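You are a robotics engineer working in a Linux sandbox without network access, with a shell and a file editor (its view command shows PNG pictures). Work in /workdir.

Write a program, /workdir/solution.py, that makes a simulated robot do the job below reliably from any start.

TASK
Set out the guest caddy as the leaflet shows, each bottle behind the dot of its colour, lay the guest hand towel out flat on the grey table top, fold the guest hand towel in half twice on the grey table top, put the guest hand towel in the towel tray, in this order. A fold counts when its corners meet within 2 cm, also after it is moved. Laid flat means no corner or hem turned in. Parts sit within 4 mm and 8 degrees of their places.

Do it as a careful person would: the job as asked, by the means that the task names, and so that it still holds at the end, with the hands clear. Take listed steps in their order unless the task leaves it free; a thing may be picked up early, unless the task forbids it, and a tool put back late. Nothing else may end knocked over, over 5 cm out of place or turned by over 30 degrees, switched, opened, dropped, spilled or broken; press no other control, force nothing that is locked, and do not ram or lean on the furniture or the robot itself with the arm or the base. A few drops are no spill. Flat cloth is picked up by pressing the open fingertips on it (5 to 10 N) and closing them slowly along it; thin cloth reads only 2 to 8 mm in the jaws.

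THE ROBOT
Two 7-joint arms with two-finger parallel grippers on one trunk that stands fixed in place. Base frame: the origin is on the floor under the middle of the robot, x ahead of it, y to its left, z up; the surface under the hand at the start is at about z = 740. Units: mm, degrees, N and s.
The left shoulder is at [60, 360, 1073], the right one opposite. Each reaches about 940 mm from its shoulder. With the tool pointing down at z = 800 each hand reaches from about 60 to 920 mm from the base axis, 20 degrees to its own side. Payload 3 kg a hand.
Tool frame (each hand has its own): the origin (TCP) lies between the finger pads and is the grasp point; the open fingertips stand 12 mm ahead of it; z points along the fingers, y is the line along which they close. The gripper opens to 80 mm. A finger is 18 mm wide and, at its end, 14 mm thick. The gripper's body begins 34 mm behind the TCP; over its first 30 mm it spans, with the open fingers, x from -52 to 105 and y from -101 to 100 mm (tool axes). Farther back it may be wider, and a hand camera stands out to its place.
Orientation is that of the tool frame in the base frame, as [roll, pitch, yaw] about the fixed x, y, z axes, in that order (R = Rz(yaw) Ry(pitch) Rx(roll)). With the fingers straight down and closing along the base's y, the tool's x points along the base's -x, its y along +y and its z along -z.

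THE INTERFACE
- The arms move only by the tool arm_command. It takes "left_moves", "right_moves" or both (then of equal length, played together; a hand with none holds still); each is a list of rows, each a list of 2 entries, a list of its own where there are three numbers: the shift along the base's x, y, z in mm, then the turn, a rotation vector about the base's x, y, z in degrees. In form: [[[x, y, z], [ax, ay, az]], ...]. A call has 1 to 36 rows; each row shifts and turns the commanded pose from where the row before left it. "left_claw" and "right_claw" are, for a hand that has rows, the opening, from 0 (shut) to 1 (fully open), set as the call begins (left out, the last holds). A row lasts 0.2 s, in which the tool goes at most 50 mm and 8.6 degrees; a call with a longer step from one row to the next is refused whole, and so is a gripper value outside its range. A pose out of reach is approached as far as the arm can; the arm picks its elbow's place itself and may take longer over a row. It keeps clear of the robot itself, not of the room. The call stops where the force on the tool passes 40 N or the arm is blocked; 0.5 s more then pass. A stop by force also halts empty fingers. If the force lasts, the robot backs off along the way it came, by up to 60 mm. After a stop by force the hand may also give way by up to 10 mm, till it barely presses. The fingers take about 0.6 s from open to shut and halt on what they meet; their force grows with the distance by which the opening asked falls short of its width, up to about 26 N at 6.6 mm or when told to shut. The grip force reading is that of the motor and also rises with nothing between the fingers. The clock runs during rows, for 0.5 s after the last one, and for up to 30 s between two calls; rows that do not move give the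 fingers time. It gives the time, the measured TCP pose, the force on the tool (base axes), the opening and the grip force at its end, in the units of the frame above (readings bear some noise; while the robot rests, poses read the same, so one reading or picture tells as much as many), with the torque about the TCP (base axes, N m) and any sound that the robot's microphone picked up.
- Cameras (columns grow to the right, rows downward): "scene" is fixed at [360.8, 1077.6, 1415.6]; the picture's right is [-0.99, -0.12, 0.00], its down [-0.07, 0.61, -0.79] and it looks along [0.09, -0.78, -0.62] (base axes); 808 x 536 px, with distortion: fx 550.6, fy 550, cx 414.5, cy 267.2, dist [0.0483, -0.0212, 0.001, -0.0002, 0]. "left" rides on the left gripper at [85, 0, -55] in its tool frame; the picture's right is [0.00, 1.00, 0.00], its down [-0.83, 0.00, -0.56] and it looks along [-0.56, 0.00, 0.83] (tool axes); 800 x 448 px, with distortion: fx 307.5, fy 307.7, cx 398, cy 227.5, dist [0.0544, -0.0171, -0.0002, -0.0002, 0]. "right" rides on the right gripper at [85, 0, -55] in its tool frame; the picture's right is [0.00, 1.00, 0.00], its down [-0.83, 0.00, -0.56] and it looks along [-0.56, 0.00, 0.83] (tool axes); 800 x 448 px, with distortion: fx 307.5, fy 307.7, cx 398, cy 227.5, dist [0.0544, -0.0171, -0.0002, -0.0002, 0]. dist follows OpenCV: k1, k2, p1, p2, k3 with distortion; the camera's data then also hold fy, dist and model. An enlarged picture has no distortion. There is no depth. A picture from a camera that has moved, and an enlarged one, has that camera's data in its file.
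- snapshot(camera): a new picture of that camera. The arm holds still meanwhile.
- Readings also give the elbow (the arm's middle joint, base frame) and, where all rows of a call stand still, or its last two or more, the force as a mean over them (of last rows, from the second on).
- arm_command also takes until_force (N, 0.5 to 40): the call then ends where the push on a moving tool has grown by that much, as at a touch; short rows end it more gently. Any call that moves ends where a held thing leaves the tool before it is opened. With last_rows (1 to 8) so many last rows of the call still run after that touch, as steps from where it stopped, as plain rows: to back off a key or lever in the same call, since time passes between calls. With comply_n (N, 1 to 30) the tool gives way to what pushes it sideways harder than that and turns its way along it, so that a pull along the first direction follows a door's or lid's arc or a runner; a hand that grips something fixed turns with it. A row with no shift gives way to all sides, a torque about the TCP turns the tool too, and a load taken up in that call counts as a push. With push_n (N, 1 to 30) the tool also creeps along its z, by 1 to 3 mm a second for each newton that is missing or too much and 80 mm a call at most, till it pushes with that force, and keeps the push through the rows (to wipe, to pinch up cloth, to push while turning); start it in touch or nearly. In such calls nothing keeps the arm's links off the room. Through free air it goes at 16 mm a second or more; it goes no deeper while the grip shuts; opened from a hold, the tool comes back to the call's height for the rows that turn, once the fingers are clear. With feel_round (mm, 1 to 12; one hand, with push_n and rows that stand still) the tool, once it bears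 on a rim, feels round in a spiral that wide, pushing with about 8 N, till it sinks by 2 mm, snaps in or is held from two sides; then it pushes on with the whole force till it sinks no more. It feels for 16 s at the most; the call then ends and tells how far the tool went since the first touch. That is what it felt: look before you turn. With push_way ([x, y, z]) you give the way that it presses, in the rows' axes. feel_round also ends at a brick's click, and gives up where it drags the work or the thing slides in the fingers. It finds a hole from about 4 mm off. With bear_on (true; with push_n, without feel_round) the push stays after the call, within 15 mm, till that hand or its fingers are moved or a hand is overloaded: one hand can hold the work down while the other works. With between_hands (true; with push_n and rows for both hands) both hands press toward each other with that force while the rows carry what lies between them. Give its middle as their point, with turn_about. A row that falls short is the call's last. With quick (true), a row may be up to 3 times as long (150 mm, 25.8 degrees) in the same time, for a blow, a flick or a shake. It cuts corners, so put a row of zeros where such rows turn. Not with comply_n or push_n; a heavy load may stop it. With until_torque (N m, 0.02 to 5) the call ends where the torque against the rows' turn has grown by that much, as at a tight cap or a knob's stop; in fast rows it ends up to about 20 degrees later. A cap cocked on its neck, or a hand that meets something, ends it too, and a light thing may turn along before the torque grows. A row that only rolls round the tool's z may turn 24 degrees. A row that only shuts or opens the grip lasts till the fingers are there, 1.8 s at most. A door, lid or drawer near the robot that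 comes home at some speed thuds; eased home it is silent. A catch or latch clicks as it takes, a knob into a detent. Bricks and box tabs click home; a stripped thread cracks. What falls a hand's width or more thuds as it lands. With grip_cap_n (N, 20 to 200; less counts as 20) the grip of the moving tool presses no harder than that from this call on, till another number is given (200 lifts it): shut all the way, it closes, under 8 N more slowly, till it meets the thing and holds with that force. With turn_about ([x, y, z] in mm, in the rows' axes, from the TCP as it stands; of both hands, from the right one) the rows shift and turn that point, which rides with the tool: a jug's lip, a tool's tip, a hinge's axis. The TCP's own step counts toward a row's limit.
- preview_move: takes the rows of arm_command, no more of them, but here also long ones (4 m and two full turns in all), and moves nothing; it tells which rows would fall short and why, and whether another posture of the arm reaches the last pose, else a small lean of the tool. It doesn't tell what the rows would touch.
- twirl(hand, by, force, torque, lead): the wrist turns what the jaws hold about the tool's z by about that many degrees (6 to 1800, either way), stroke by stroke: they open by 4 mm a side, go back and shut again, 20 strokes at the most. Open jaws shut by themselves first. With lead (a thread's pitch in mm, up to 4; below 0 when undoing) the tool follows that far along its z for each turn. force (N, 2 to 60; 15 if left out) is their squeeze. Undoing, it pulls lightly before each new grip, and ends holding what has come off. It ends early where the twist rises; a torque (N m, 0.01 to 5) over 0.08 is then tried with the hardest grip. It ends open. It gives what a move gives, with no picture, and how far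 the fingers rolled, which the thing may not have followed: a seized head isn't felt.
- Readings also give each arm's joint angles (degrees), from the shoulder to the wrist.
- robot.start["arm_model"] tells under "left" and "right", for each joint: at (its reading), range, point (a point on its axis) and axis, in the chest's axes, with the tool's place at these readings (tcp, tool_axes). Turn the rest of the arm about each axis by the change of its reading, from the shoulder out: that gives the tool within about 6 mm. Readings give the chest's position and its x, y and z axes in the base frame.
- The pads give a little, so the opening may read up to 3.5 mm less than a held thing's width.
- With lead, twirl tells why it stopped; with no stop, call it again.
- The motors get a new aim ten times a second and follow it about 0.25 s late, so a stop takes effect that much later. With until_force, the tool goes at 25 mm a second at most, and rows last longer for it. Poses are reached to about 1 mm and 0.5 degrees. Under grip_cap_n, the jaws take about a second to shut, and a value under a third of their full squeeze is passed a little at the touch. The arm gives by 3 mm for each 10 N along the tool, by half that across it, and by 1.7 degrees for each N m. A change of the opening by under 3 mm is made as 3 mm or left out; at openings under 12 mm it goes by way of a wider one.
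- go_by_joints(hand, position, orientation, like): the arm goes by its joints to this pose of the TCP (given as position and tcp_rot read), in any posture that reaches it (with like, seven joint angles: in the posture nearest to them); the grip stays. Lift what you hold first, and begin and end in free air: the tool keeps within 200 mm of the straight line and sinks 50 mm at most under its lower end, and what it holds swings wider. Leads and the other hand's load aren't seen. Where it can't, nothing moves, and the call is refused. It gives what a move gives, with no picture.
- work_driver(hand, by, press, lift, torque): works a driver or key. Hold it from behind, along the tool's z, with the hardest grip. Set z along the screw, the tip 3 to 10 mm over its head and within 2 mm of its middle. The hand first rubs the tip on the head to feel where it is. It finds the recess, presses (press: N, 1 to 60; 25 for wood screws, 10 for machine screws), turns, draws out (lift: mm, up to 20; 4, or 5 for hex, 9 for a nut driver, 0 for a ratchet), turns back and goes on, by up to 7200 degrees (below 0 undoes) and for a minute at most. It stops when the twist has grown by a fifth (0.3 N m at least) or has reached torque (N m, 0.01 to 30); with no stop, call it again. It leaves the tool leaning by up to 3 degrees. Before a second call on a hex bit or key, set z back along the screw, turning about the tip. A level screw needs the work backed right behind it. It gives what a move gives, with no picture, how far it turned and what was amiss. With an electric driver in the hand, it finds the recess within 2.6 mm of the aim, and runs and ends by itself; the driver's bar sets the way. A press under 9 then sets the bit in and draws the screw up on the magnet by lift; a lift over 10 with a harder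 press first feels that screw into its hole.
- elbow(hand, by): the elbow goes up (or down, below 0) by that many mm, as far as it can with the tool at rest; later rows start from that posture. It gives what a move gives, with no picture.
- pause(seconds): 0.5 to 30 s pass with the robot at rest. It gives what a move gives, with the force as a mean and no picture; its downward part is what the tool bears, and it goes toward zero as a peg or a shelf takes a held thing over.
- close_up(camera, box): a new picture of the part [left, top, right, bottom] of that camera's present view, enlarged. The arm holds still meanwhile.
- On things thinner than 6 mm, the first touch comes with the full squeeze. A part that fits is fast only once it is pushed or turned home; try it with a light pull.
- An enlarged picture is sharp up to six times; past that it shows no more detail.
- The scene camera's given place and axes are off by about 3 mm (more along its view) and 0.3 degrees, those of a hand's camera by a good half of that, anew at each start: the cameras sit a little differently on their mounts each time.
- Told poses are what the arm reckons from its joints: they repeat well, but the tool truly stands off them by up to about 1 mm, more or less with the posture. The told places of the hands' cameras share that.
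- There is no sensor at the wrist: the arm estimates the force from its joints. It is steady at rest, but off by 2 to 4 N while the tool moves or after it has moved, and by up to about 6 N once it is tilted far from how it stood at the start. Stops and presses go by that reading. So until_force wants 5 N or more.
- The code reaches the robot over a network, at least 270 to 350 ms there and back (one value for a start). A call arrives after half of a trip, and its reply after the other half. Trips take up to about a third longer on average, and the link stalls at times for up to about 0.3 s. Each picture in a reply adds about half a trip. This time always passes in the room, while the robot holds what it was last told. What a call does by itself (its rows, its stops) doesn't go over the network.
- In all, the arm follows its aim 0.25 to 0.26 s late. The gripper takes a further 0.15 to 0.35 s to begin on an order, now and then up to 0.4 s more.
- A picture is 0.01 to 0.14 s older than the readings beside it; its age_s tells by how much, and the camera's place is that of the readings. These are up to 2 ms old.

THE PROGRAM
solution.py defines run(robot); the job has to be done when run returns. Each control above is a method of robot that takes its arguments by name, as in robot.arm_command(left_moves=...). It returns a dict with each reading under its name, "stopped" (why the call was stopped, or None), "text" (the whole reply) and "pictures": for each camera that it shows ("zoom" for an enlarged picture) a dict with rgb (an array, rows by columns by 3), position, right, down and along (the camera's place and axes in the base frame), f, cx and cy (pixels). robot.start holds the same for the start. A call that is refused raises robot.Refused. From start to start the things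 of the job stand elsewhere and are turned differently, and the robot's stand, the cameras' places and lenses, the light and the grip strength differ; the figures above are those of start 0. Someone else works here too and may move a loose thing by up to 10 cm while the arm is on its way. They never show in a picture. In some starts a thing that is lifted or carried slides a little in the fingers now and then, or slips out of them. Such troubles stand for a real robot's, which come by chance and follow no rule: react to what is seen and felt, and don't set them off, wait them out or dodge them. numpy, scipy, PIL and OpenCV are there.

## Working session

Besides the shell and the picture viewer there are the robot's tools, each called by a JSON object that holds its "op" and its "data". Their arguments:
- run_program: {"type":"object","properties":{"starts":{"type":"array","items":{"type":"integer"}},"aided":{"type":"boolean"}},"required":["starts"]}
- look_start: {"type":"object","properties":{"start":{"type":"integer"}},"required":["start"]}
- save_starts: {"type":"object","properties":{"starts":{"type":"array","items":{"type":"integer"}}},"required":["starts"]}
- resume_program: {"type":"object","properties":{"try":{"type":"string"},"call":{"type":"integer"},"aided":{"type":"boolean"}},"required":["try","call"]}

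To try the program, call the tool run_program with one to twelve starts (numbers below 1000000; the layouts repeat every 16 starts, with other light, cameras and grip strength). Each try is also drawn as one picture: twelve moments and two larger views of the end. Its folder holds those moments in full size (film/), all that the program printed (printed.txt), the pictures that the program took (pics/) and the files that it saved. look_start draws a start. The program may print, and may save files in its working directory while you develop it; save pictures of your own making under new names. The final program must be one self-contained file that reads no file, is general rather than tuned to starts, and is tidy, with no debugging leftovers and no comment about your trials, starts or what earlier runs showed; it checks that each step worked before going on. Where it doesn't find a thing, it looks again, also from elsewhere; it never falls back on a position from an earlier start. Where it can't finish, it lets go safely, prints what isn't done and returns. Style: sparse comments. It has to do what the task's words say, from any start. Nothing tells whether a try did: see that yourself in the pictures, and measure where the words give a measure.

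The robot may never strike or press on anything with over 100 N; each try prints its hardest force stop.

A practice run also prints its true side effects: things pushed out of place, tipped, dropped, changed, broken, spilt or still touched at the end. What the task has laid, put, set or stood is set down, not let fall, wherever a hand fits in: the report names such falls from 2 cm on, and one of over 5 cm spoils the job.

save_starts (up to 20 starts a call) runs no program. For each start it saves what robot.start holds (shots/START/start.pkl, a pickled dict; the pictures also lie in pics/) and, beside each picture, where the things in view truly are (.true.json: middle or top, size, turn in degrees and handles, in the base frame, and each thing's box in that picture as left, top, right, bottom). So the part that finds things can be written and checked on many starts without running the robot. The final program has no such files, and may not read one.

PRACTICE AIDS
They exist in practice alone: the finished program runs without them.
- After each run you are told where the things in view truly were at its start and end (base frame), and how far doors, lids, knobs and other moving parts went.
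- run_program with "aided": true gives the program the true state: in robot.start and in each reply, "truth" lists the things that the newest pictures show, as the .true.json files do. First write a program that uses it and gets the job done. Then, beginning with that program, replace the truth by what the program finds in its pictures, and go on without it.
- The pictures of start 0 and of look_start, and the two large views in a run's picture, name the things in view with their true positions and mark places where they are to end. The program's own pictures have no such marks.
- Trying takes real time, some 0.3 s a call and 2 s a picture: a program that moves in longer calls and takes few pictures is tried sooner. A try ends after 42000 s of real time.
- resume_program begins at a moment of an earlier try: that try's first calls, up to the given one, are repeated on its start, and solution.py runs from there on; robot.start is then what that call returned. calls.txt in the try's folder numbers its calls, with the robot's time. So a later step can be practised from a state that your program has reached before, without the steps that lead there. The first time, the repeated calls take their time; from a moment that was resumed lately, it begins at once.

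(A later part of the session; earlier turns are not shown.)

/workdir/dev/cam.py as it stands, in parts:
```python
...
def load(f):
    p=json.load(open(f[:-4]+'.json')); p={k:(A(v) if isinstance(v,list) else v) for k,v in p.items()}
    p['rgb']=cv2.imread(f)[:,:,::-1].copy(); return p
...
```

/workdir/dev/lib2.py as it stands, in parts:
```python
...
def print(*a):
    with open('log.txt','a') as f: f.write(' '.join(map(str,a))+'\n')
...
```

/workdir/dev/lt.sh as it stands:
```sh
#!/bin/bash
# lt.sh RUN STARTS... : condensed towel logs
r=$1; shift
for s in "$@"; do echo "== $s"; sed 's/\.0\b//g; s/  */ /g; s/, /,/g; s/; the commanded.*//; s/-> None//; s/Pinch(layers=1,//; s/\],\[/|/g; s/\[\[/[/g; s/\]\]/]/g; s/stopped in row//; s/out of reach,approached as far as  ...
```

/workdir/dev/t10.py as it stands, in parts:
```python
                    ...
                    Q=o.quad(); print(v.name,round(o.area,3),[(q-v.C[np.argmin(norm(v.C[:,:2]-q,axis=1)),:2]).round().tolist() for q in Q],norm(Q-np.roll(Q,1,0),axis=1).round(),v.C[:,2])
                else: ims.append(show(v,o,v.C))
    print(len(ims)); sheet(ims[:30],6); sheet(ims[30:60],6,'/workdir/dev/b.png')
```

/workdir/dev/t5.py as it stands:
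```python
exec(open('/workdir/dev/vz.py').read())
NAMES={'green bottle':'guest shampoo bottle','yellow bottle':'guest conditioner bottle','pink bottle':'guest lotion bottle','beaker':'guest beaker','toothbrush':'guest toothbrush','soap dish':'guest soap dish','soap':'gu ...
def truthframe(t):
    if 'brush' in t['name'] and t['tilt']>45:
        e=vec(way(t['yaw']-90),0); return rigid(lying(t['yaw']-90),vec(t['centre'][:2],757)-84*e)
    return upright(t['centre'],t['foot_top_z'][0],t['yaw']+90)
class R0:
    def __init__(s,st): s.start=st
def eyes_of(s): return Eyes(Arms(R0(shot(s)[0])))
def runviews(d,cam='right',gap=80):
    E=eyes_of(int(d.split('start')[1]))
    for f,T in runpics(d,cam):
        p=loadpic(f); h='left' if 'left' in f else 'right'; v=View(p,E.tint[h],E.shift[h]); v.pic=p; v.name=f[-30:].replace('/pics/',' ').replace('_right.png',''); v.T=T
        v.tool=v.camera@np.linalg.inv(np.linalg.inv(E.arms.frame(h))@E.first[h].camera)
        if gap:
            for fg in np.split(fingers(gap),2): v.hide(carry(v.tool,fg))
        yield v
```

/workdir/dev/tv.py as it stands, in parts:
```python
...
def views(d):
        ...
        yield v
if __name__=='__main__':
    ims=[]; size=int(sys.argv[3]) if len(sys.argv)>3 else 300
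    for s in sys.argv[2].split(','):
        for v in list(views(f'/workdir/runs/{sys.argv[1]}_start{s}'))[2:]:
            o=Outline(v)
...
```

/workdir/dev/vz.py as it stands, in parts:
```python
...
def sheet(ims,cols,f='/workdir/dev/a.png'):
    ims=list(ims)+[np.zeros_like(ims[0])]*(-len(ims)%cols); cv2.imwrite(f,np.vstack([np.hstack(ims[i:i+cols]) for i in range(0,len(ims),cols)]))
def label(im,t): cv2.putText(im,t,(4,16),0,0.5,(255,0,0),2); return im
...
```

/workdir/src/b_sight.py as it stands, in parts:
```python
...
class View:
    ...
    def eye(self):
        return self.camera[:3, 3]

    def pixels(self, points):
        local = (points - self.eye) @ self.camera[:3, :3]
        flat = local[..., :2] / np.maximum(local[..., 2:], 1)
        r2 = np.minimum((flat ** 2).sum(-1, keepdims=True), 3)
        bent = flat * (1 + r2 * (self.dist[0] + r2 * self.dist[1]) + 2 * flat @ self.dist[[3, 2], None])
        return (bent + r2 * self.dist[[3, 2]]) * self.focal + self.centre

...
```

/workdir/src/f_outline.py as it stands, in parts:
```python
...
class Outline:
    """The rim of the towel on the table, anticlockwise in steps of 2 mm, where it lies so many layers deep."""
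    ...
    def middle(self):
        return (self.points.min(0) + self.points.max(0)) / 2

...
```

```bash
cd /workdir; cat > dev/top.py <<'E'
import sys
src=open('/workdir/dev/tv.py').read().split("if __na"+"me__=='__main__':\n    ims=[]; size")[0]
exec(src)
def topdown(v,c,r=330,size=440,z=746):
    g=np.linspace(r,-r,size); X,Y=np.meshgrid(c[0]+g,c[1]+g,indexing='ij'); px=v.pixels(np.dstack([X,Y,np.full_like(X,z)]))
    im=cv2.remap(v.pic['rgb'][:,:,::-1].copy(),np.float32(px),None,cv2.INTER_LINEAR)
    P=lambda p:(int((c[1]+r-p[1])/2/r*size),int((c[0]+r-p[0])/2/r*size))
    if v.C is not None:
        for i,q in enumerate(v.C): cv2.putText(im,str(i),P(q),0,.5,(0,0,255),2); cv2.circle(im,P(q),2,(0,0,255),-1)
    return im,P
if __name__=='__main__':
    ims=[]
    for s in sys.argv[2].split(','):
        for v in list(views(f'/workdir/runs/{sys.argv[1]}_start{s}'))[2:]:
            o=Outline(v)
            if o.area and v.eye[2]>1080 and o.seen.mean()>.98:
                im,P=topdown(v,o.middle); ims.append(label(im,v.name+f' {o.middle.round()}')); print(s,np.int32(v.C).tolist()); break
    sheet(ims,4)
E
python dev/top.py 020 0,5,7,8,13,14,2,10
```

```text
0 [[486, 194, 743], [562, 260, 743], [552, 345, 743], [307, 329, 744]]
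5 [[618, -229, 743], [684, -155, 743], [655, -57, 743], [412, -122, 750]]
7 [[583, 101, 743], [658, 166, 743], [643, 267, 743], [399, 240, 750]]
8 [[567, 83, 743], [632, 150, 743], [606, 247, 773], [369, 194, 744]]
13 [[420, 74, 743], [514, 119, 743], [526, 203, 743], [281, 246, 749]]
14 [[448, 145, 743], [541, 188, 743], [555, 268, 743], [309, 320, 748]]
2 [[572, -74, 743], [634, 4, 743], [595, 107, 743], [361, 25, 748]]
10 [[592, -81, 743], [677, -26, 743], [666, 76, 743], [423, 66, 747]]
```

View /workdir/dev/a.png

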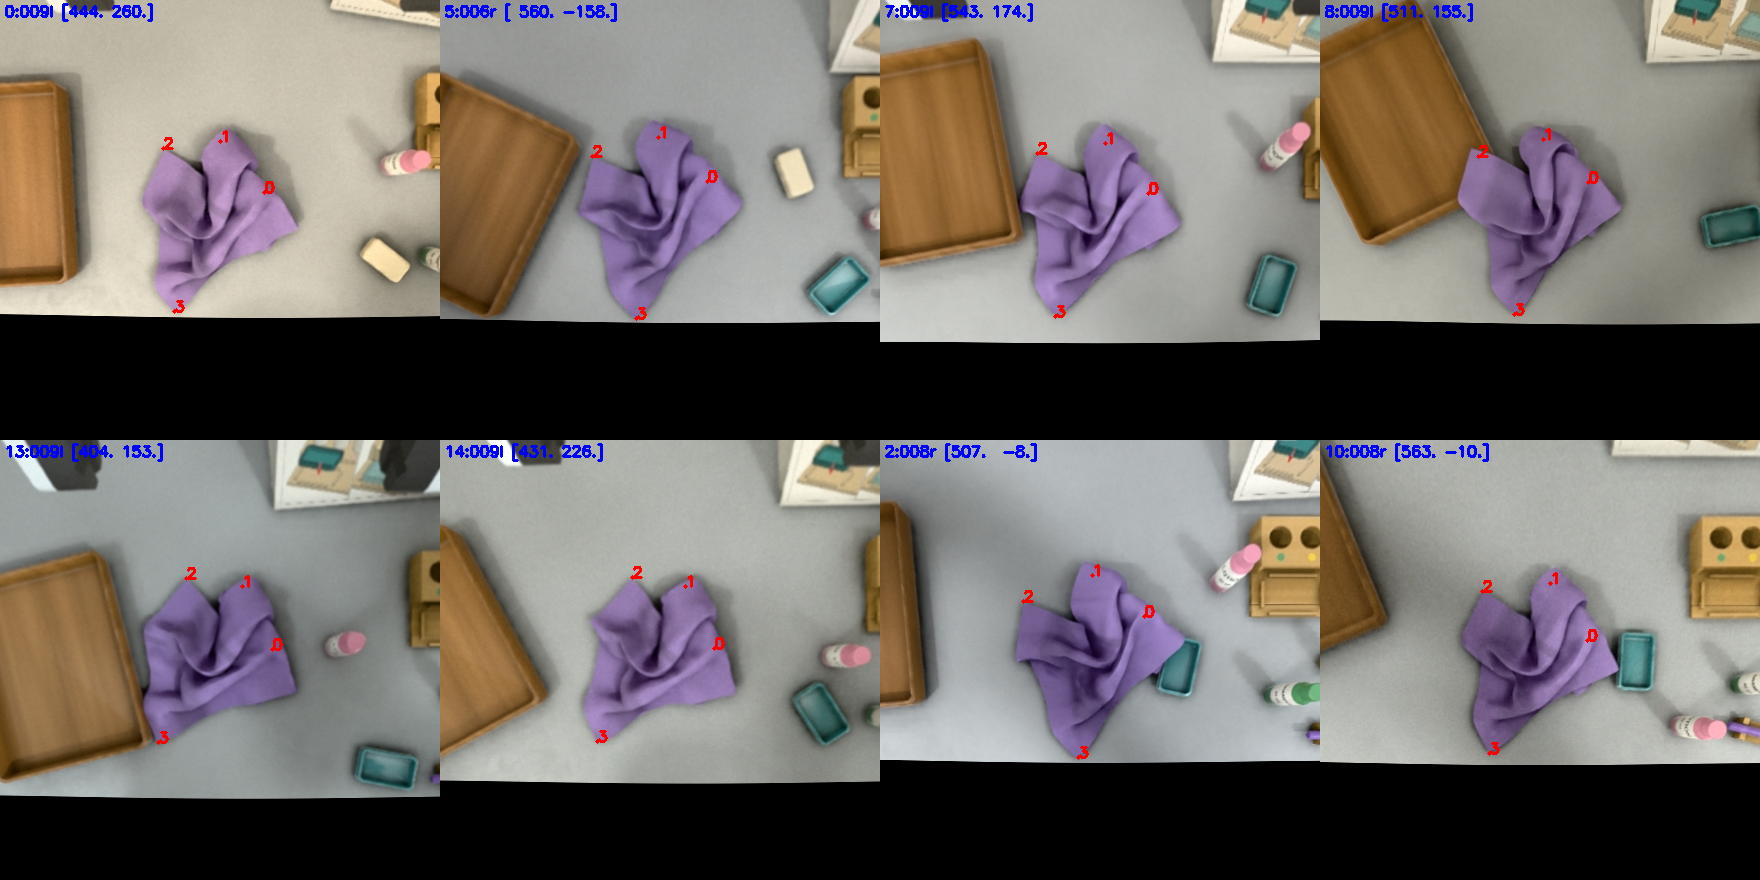

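```bash
cd /workdir; python dev/t10.py 2>&1 | tail -3; head -40 dev/e7.py | cut -c1-220
```

```text
    Q=o.quad(); print(v.name,round(o.area,3),[(q-v.C[np.argmin(norm(v.C[:,:2]-q,axis=1)),:2]).round().tolist() for q in Q],norm(Q-np.roll(Q,1,0),axis=1).round(),v.C[:,2])
                                                                                                                        ^
TypeError: 'NoneType' object is not iterable
def run(robot):
    T=Tow(robot); b=T.b; t=T.lay()
    if not t or t['lies_open']<.88: return
    mode=random.choice('CCB')
    for rnd in range(3):
        C=A(t['own_corners'])[:,:2]; u=unit(C[0]+C[1]-C[2]-C[3]); v=A(-u[1],u[0]); ya=heading(u)
        force=random.choice([6,10]); ps={}; gaps={}; V={}
        for h,i in (('left',2),('right',3)):
            d=random.choice([20,28,38] if mode=='C' else [28,40]); roll=random.choice([0,8]); g=d+16; V[h]=(mode,d,roll,force); gaps[h]=g
            if mode=='C': n=u; e=C[i]-v*SG[h]*14; yaw=ya-90*SG[h]
            else: n=unit(u-v*SG[h]); e=C[i]; yaw=ya-135*SG[h]
            ps[h]=tipat(e+n*(d-g/2),748,yaw,n*roll)
        print('TEST',V)
        if rnd==0: b.go({h:up(p,100) for h,p in ps.items()})
        ok=press(b,ps,gaps,force)
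        b.go({h:[up(p,25),shift(p,np.r_[u*30,70])] for h,p in ps.items()},step=25)
        b.snap('left'); b.snap('right'); t=b.tw('lifted'); ok=min(b.last[h+'_finger_gap'] for h in BOTH)>1
        print('  GAPS',[b.last[h+'_finger_gap'] for h in BOTH])
        if ok and (rnd>0): break
        b.go({h:[shift(p,np.r_[u*10,25]),up(p,2)] for h,p in ps.items()},step=25); b.still(BOTH,3,gap=50)
        b.go({h:up(p,130) for h,p in ps.items()},step=35); b.snap('left'); t=b.tw('back')
    else: return
    C=A(t['own_corners'])[:,:2]; far=(C[0]+C[1])/2; u=unit(A((C[1]-C[0])[1],-(C[1]-C[0])[0])); v=A(-u[1],u[0]); ya=heading(u)
    w=np.linalg.norm((ps['left']-ps['right'])[:2])/2-2
    def at(s,z,f): return {h:reach(h,far+u*s+v*w*SG[h],z,ya-SG[h]*(90 if mode=='C' else 135-90*f),u) for h in BOTH}
    zr=random.choice([752,760]); og=random.choice([30,60])
    b.go(path(at(-290,865,.2),at(-215,905,.5),at(-150,880,.7),at(-60,800,1),at(-15,zr,1)),step=25); b.go(at(-15,zr,1))
    b.snap('left'); b.tw('down'); b.show('left'); b.show('right')
    b.still(BOTH,3,gap=og)
    b.go({h:up(b.pose(h),100) for h in SH},step=25)
    T.look=campose(far-u*170,1080,0,25)
    t=T.view('fold1'); C=A(t['own_corners'])[:,:2]
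    print('ERR1',V,zr,og,'left',A((C[2]-C[1])@u,(C[2]-C[1])@v),'right',A((C[3]-C[0])@u,-(C[3]-C[0])@v))
```

View /workdir/dev/a.png

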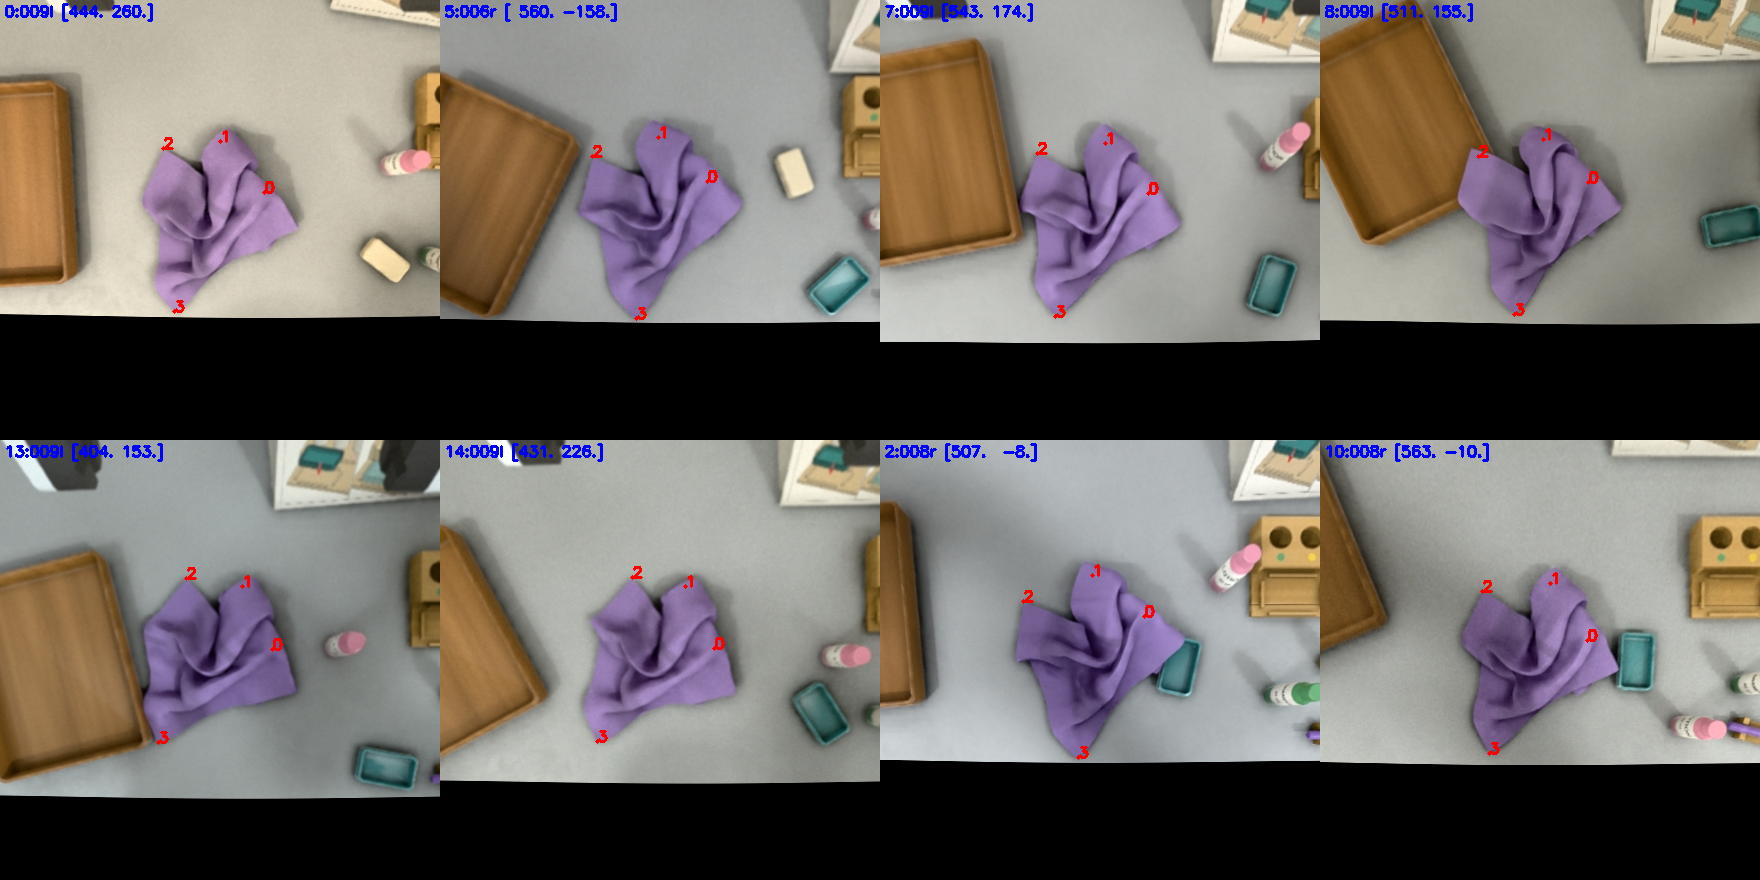

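```bash
cd /workdir; sed -i "s/Q=o.quad(); print(v.name.*/pass/; s/sheet(ims\[:30\],6); sheet(ims\[30:60\],6,/sheet(ims[:24],6); sheet(ims[24:48],6,/; s/ims.append(show(v,o,v.C))/ims.append(show(v,o,v.C,280))/" dev/t10.py; python dev/t10.py 2>&1 | tail -3
```

```text
55
```

View /workdir/dev/a.png

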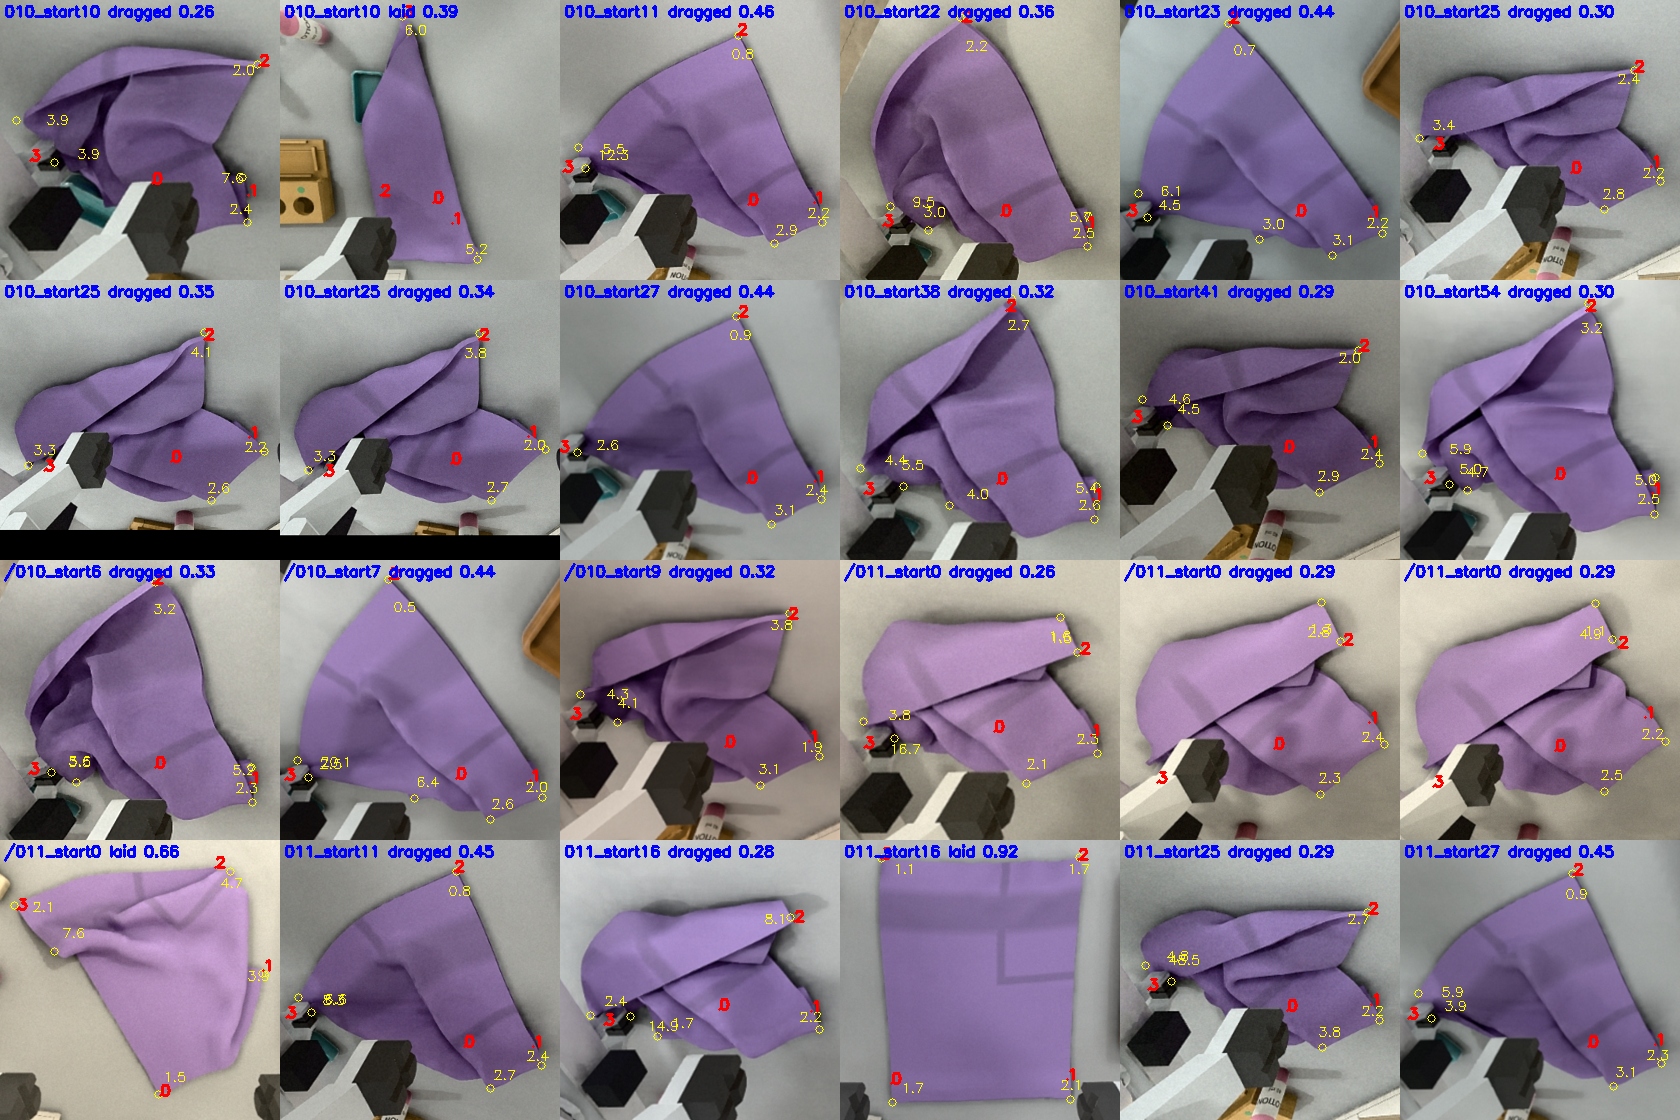

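```bash
cd /workdir; f=$(ls runs/020_start12/truth_*.json | tail -1); python - $f <<'E'
import json,sys
print(json.dumps([t for t in json.load(open(sys.argv[1])) if 'towel' in t['name']]))
E
grep -h ERR runs/020_start{1,2,3,10,11,12}/log.txt | cut -c1-150; W=150 X='sight\|PREVIEW\|area\|wipe\|choose\|draw' dev/lt.sh 020 5 7 14 | grep -v ' lay ' | head -70
```

```text
[{"name": "guest hand towel", "centre": [594.0, 476.0, 758.0], "corners": [[509.0, 380.0, 764.0], [704.0, 426.0, 764.0], [669.0, 579.0, 770.0], [473.0, 516.0, 767.0]], "top_z": 779.0, "own_corners": [[672.0, 563.0, 771.0], [674.0, 559.0, 749.0], [674.0, 563.0, 755.0], [669.0, 579.0, 770.0]], "lies_open": 0.28}, {"name": "towel tray", "top": [583.0, 475.0, 746.0], "size": [206.0, 276.0], "yaw": -76.0}, {"name": "towel tray", "centre": [583.0, 475.0, 757.0], "size": [220.0, 290.0, 35.0], "yaw": -76.0, "tilt": 0, "foot_top_z": [740.0, 775.0]}]
ERR1 [ 8. -2.] [7. 3.] [210.6 293.7 210.8 298.5]
ERR2 [[0.0, 0.0], [-4.0, 8.0], [2.0, 8.0], [4.0, 16.0]] [208.2 155.3 208.7 144.6]
ERR3 [[0.0, 0.0], [-151.0, -113.0], [-133.0, -78.0], [-23.0, -69.0]]
ERR1 [-20.   2.] [1. 1.] [210.9 298.7 199.9 300. ]
ERR2 [[0.0, 0.0], [11.0, 294.0], [-9.0, 296.0], [1.0, 1.0]] [210.8 298.  199.  300.1]
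ERR1 [-1. -5.] [ 3. -8.] [202.3 296.1 207.1 299.2]
ERR2 [[0.0, 0.0], [-15.0, -294.0], [-16.0, -299.0], [3.0, -8.0]] [202.8 296.7 206.9 299.4]
ERR1 [-409.    4.] [-415.   13.] [416.1 297.2 412.9 291.8]
ERR1 [ 9. -4.] [-6.  2.] [210.2 298.9 211.5 300.1]
ERR2 [[0.0, 0.0], [3.0, -8.0], [13.0, -13.0], [13.0, 27.0]] [204.3 172.3 200.6 157.5]
ERR3 [[0.0, 0.0], [-131.0, -31.0], [-2.0, 1.0], [11.0, 36.0]]
ERR1 [11.  0.] [4. 7.] [210.3 294.9 211.5 300.8]
ERR2 [[0.0, 0.0], [1.0, 0.0], [13.0, -1.0], [3.0, 15.0]] [206.2 157.5 208.7 144.3]
ERR3 [[0.0, 0.0], [2.0, -4.0], [2.0, 0.0], [-3.0, 16.0]]
== 5
6 20 start [618,-229,743|684,-155,743|655,-57,743|412,-122,750] 0.31 812
 hems 23:5 3-:6.9 3-:6.9 23:7
12 40.5 pinch -> True [3.1,2.9] [426,-126,763,-42,4,-4|583,-269,763,142,-5,4] 
 STOP 15 47  6 (right hand): the force on the tool changed by as much as was asked
22 71.7 laid [433,-407,765|695,-293,743|623,-63,743|513,-72,751] 0.58 789
 hems 01:2.8 -0:5.1 12:5.2 0-:5.5
27 88.6 pinch -> True [5.5,4.9] [425,-72,762,-91,0,-0|427,-317,763,64,3,5] 
37 121.3 laid [409,-401,744|582,-351,743|493,23,743|493,-48,749] 0.53 790
 hems 12:4.8 -2:5.5 1-:6.4 -0:6.4
43 142.5 pinch -> True [5.5,4.7] [389,-164,762,-86,0,0|410,-385,764,124,-7,10] 
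53 174.9 laid [523,-346,743|554,-251,743|475,-70,743|471,33,760] 0.37 792
 hems --:6.5 1-:6.6 --:7.1 0-:7.3
59 193.5 pinch -> False [0,3.1] [542,-240,764,107,-4,11|478,-1,763,-71,-2,6] 
65 209.6 laid [527,-345,743|557,-252,743|480,-71,743|467,31,758] 0.35 787
 hems 13:6.6 1-:7 --:7.1 --:7.2
70 226.7 pinch -> True [5.2,5.2] [414,32,762,-106,0,-0|423,-295,762,87,0,0] 
79 256.5 laid [449,-377,766|384,-348,743|443,20,743|439,4,750] 0.35 797
 hems --:6.7 --:6.7 --:7 --:7.2
84 272.5 pinch -> True [4.7,9.4] [391,-8,762,-101,0,-0|405,-256,763,62,3,5] 
94 303.7 laid [369,-349,747|397,-384,743|463,-40,747|401,-77,780] 0.34 810
== 7
9 24.4 start [583,101,743|658,166,743|643,267,743|399,240,750] 0.31 807
 hems 23:4.5 3-:6.1 3-:6.6 23:6.7
17 46.8 pinch -> True [2.9,4.3] [412,234,762,-53,3,2|538,63,764,126,-7,17] 
 STOP 20 53.7  9 (left hand): the force on the tool changed by as much as was asked
27 78.2 laid [373,53,745|613,-54,743|573,263,743|471,245,749] 0.56 785
 hems 12:4.4 -2:5.7 -1:5.9 --:6.2
32 94.8 pinch -> True [5.5,2.8] [382,236,762,-89,4,0|350,16,764,46,15,10] 
42 127.3 laid [459,-92,771|589,-44,744|429,333,743|384,258,748] 0.59 802
 hems 12:5.1 --:5.4 -2:5.6 1-:6
48 145.3 pinch -> False [2.9,0] [577,-24,765,105,6,-36|431,317,762,-53,-3,-2] 
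54 160.2 laid [479,-89,771|602,-39,747|445,339,743|395,263,750] 0.61 805
 hems 12:5 --:5.4 -2:5.8 --:5.9
59 176.7 pinch -> True [3.5,4.9] [584,-23,765,110,8,-35|441,321,763,-58,-0,-7] 
68 206.1 laid [643,-66,779|379,-23,769|368,251,756|636,307,743] 0.66 799
 hems 32:3.5 32:5.7 -3:6.2 32:6.4
73 222.9 pinch -> True [4.3,4.8] [640,50,762,85,-4,0|636,294,762,-73,-4,-1] 
 STOP 76 229.6  7 (left hand): the force on the tool changed by as much as was asked
84 255.1 laid [337,-88,760|600,-84,743|556,287,743|482,250,748] 0.6 782
 hems --:6 -2:6 12:6.3 1-:7.1
89 271.2 pinch -> True [4.6,7.1] [382,260,762,-88,4,0|384,10,763,88,4,6] 
 STOP 92 278  6 (left hand): the force on the tool changed by as much as was asked
99 302.2 laid [332,-51,750|475,-49,748|440,280,743|404,227,753] 0.39 804
== 14
9 25 start [448,145,743|541,188,743|555,268,743|309,320,748] 0.3 806
 hems 23:4.7 23:6.8 -2:6.8 23:7
15 45.1 pinch -> True [14.3,3.8] [346,328,764,-173,-17,-6|385,123,764,101,2,13] 
 STOP 18 53  8 (left hand): the force on the tool changed by as much as was asked
25 78.7 laid [395,174,743|601,25,745|512,399,743|486,345,758] 0.56 782
 hems 12:4.6 -1:5.3 -2:5.6 1-:6
30 96.3 pinch -> True [4.5,4.2] [350,126,764,-66,9,-9|583,33,764,179,12,4] 
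42 130.5 laid [419,344,743|333,72,743|739,142,743|683,428,744] 0.88 768
 hems 23:2.9 -1:5.3 12:5.5 -2:5.7
47 147.6 pinch -> True [13.6,4.5] [367,340,762,-82,4,1|340,85,763,86,4,6] 
57 180.5 laid [388,345,779|459,78,745|691,193,743|552,398,743] 0.65 783
 hems 12:4.3 2-:6 12:6.1 --:6.5
63 200.6 pinch -> True [4.5,4.5] [455,95,764,72,-8,-10|676,197,764,-163,-18,-2] 
74 235.3 laid [593,129,767|361,79,758|352,369,755|632,398,763] 0.64 776
 hems 32:4.4 2-:6.1 -2:6.4 21:6.5
79 252.2 pinch -> True [3.5,9.4] [360,356,763,-78,5,-5|379,109,762,20,1,-4] 
89 283.9 laid [495,-13,746|455,66,748|509,401,750|586,388,754] 0.61 774
 hems 03:5.4 0-:5.7 -3:5.9 --:6.3
94 300.6 pinch -> True [5.9,4.5] [490,2,762,74,-4,1|577,378,762,-97,-4,0] 
106 334.8 laid [371,76,743|659,25,746|644,439,743|362,361,745] 0.84 780
```

```bash
cd /workdir; W=190 dev/lt.sh 020 12 11 | tail -48; sed -n '60,75p' runs/020_start12/calls.txt | cut -c1-200
```

```text
29 91.1 sight ['moved[3. 0.5] err[-0.2 2.7]','moved[ 1.4 -2.1] err[ 0.8 -10.1]'] jaw [|] [80,80]
32 100.8 pinch -> True [4.7,3.7] [360,301,762,-86,2,0|378,32,762,94,2,0] 
35 104.8 sight ['moved[-28.7 5.6] err[3.8 3.3]','moved[-18.2 1. ] err[ 0.6 -4.6]'] jaw [[11,-1,12]|[-3,-0,-6]] [4.7,3.4]
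38 108.4 sight ['moved[-0.6 -1. ] err[3.2 2.3]','moved[1.3 1.7] err[ 1.9 -2.9]'] jaw [[11,-1,12]|[-2,-0,-6]] [4.7,3.4]
41 115.7 fold -> True 
44 125.6 fold1 [636,28,743|595,321,743|606,321,756|640,35,746] 0.52 758
ERR1 [11. 0.] [4. 7.] [210.3 294.9 211.5 300.8]
49 137.2 sight ['moved[-0. -3.4] err[ 5.6 -0.2]','moved[5.2 1.5] err[-197.8 -22.4]'] jaw [|] [80,79.4]
52 147.5 pinch -> True [10.5,5.3] [628,40,767,-174,-13,4|448,21,767,6,11,6] 
56 151.2 sight ['moved[ 20.8 -18.1] err[11.2 5.9]','moved[23.3 5.9] err[-196.7 8.5]'] jaw [[10,4,14|15,3,7]|] [9.3,2.8]
59 154.4 sight ['moved[-0.3 -1.4] err[10.9 4.5]','moved[ 3.1 -4.6] err[-193.6 3.9]'] jaw [[9,4,14|14,4,7]|] [9.3,2.8]
63 162.8 fold -> True 
 SHORT 64 165.4 right hand  row 5 (row 5: the arm would meet the other arm; short by 14 mm and 0 degrees)
68 176.1 fold2 [615,304,774|616,304,743|628,303,749|618,319,771] 0.27 776
ERR2 [0,0|1,0|13,-1|3,15] [206.2 157.5 208.7 144.3]
73 189 pinch -> True [15.5] [614,244,774,-83,-10,-1] 
78 203.5 stow -> True 
80 207.1 stow [672,563,771|674,559,749|674,563,755|669,579,770] 0.28 779
ERR3 [0,0|2,-4|2,0|-3,16]
== 11
6 11 choose_site  [398.5 -22. ] [598.5 -22. ] edge 337 cpu3
wipe 25 depth=34,gap=50,roll=4,in_jaws=26)
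8 21.4 start [631,-82,743|697,-12,743|682,71,743|441,39,752] 0.29 809
 hems 23:4.9 3-:6.2 -2:6.7 23:6.9
13 39.9 pinch -> True [4.5,4.5] [662,67,762,-201,-1,-4|452,40,764,36,12,4] 
 STOP 16 48.9  13 (right hand): the force on the tool changed by as much as was asked
16 48.9 draw_taut 110.00 -> 127.92 [0.9,-3.2,-0.7|-0.4,2.1,0.9] 
20 63.4 lay  fully True 
27 76.2 laid [798,-187,743|804,109,743|393,117,743|385,-167,743] 1 752
 area 1.031 [414.9 297.5 413.9 297.1]
31 83.3 sight ['moved[1.7 0.3] err[0.2 3.7]','moved[0.6 3.1] err[-2.6 -6.5]'] jaw [|] [80.1,79.8]
34 92.7 pinch -> True [4.5,4.5] [401,106,762,-92,4,-0|391,-160,762,88,4,-0] 
37 96.8 sight ['moved[-30. -1.3] err[2.9 1.4]','moved[-32.7 -3.9] err[ 0.5 -3.5]'] jaw [[11,-2,13]|[6,1,9]] [4.5,4.2]
40 100.6 sight ['moved[0.6 0.4] err[3.5 1.8]','moved[-0.8 0.5] err[-0.4 -3. ]'] jaw [[11,-1,12]|[5,2,8]] [4.5,4.2]
43 107.7 fold -> True 
46 116.6 fold1 [563,-171,743|574,124,743|583,120,756|557,-169,764] 0.52 764
ERR1 [ 9. -4.] [-6. 2.] [210.2 298.9 211.5 300.1]
51 127.8 sight ['moved[-2.2 -0.5] err[ 1.8 -5.5]','moved[4.9 1.1] err[-201. 8.8]'] jaw [|] [79.4,80.1]
54 137.8 pinch -> True [3.8,9.8] [374,-149,767,-4,12,4|554,-162,767,176,-12,6] 
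58 141.5 sight ['moved[ 4.8 -20.9] err[8.3 2.4]','moved[11.6 -8.8] err[-196. 28.5]'] jaw [|[12,0,10|-0,1,-9]] [3.8,5.2]
61 144.7 sight ['moved[-2.2 -1.5] err[6.1 0.9]','moved[ 1.9 -3.1] err[-194.1 25.4]'] jaw [|[12,1,10|-1,1,-8]] [3.8,5.2]
65 153.3 fold -> True 
68 163.6 fold2 [579,108,765|582,100,743|592,95,748|592,135,743] 0.3 778
ERR2 [0,0|3,-8|13,-13|13,27] [204.3 172.3 200.6 157.5]
74 182.9 pinch -> True [14.3] [569,45,774,-94,-10,1] 
80 199.2 stow -> True 
82 203.6 stow [695,303,765|564,272,749|693,304,749|706,339,749] 0.31 795
ERR3 [0,0|-131,-31|-2,1|11,36]
60 157.1 s arm_command
61 159.9 s arm_command
62 161.7 s arm_command
63 162.8 s arm_command
64 165.4 s arm_command
65 166.4 s arm_command
66 169.8 s go_by_joints
67 176.1 s arm_command
68 176.4 s snapshot
69 176.9 s preview_move
70 180.5 s arm_command
71 182.6 s arm_command
72 184.2 s arm_command
73 189.0 s arm_command
74 194.0 s arm_command
75 195.5 s arm_command
```

```bash
cd /workdir; ls runs/020_start12/pics/*.png | xargs -n1 basename | tr '\n' ' '; python dev/tv.py 020 7,14 360; cat dev/mont.py
```

```text
000_left.png 000_right.png 000_scene.png 004_right.png 006_right.png 008_left.png 012_left.png 036_left.png 040_left.png 041_right.png 048_left.png 049_right.png 051_left.png 052_right.png 060_left.png 065_left.png 066_right.png 073_left.png 074_right.png 076_left.png 077_right.png 089_left.png 103_left.png import sys,cv2,numpy as np
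out=sys.argv[1]; cols=int(sys.argv[2]); sc=float(sys.argv[3]); fs=sys.argv[4:]
ims=[cv2.imread(f) for f in fs]
h=max(i.shape[0] for i in ims); w=max(i.shape[1] for i in ims)
rows=(len(ims)+cols-1)//cols
M=np.zeros((rows*h,cols*w,3),np.uint8)
for k,i in enumerate(ims):
    i=i.copy(); cv2.putText(i,'/'.join(fs[k].split('/')[-3:])[-36:],(5,20),0,0.6,(0,0,255),2)
    M[k//cols*h:k//cols*h+i.shape[0],k%cols*w:k%cols*w+i.shape[1]]=i
cv2.imwrite(out,cv2.resize(M,None,fx=sc,fy=sc,interpolation=cv2.INTER_AREA))
```

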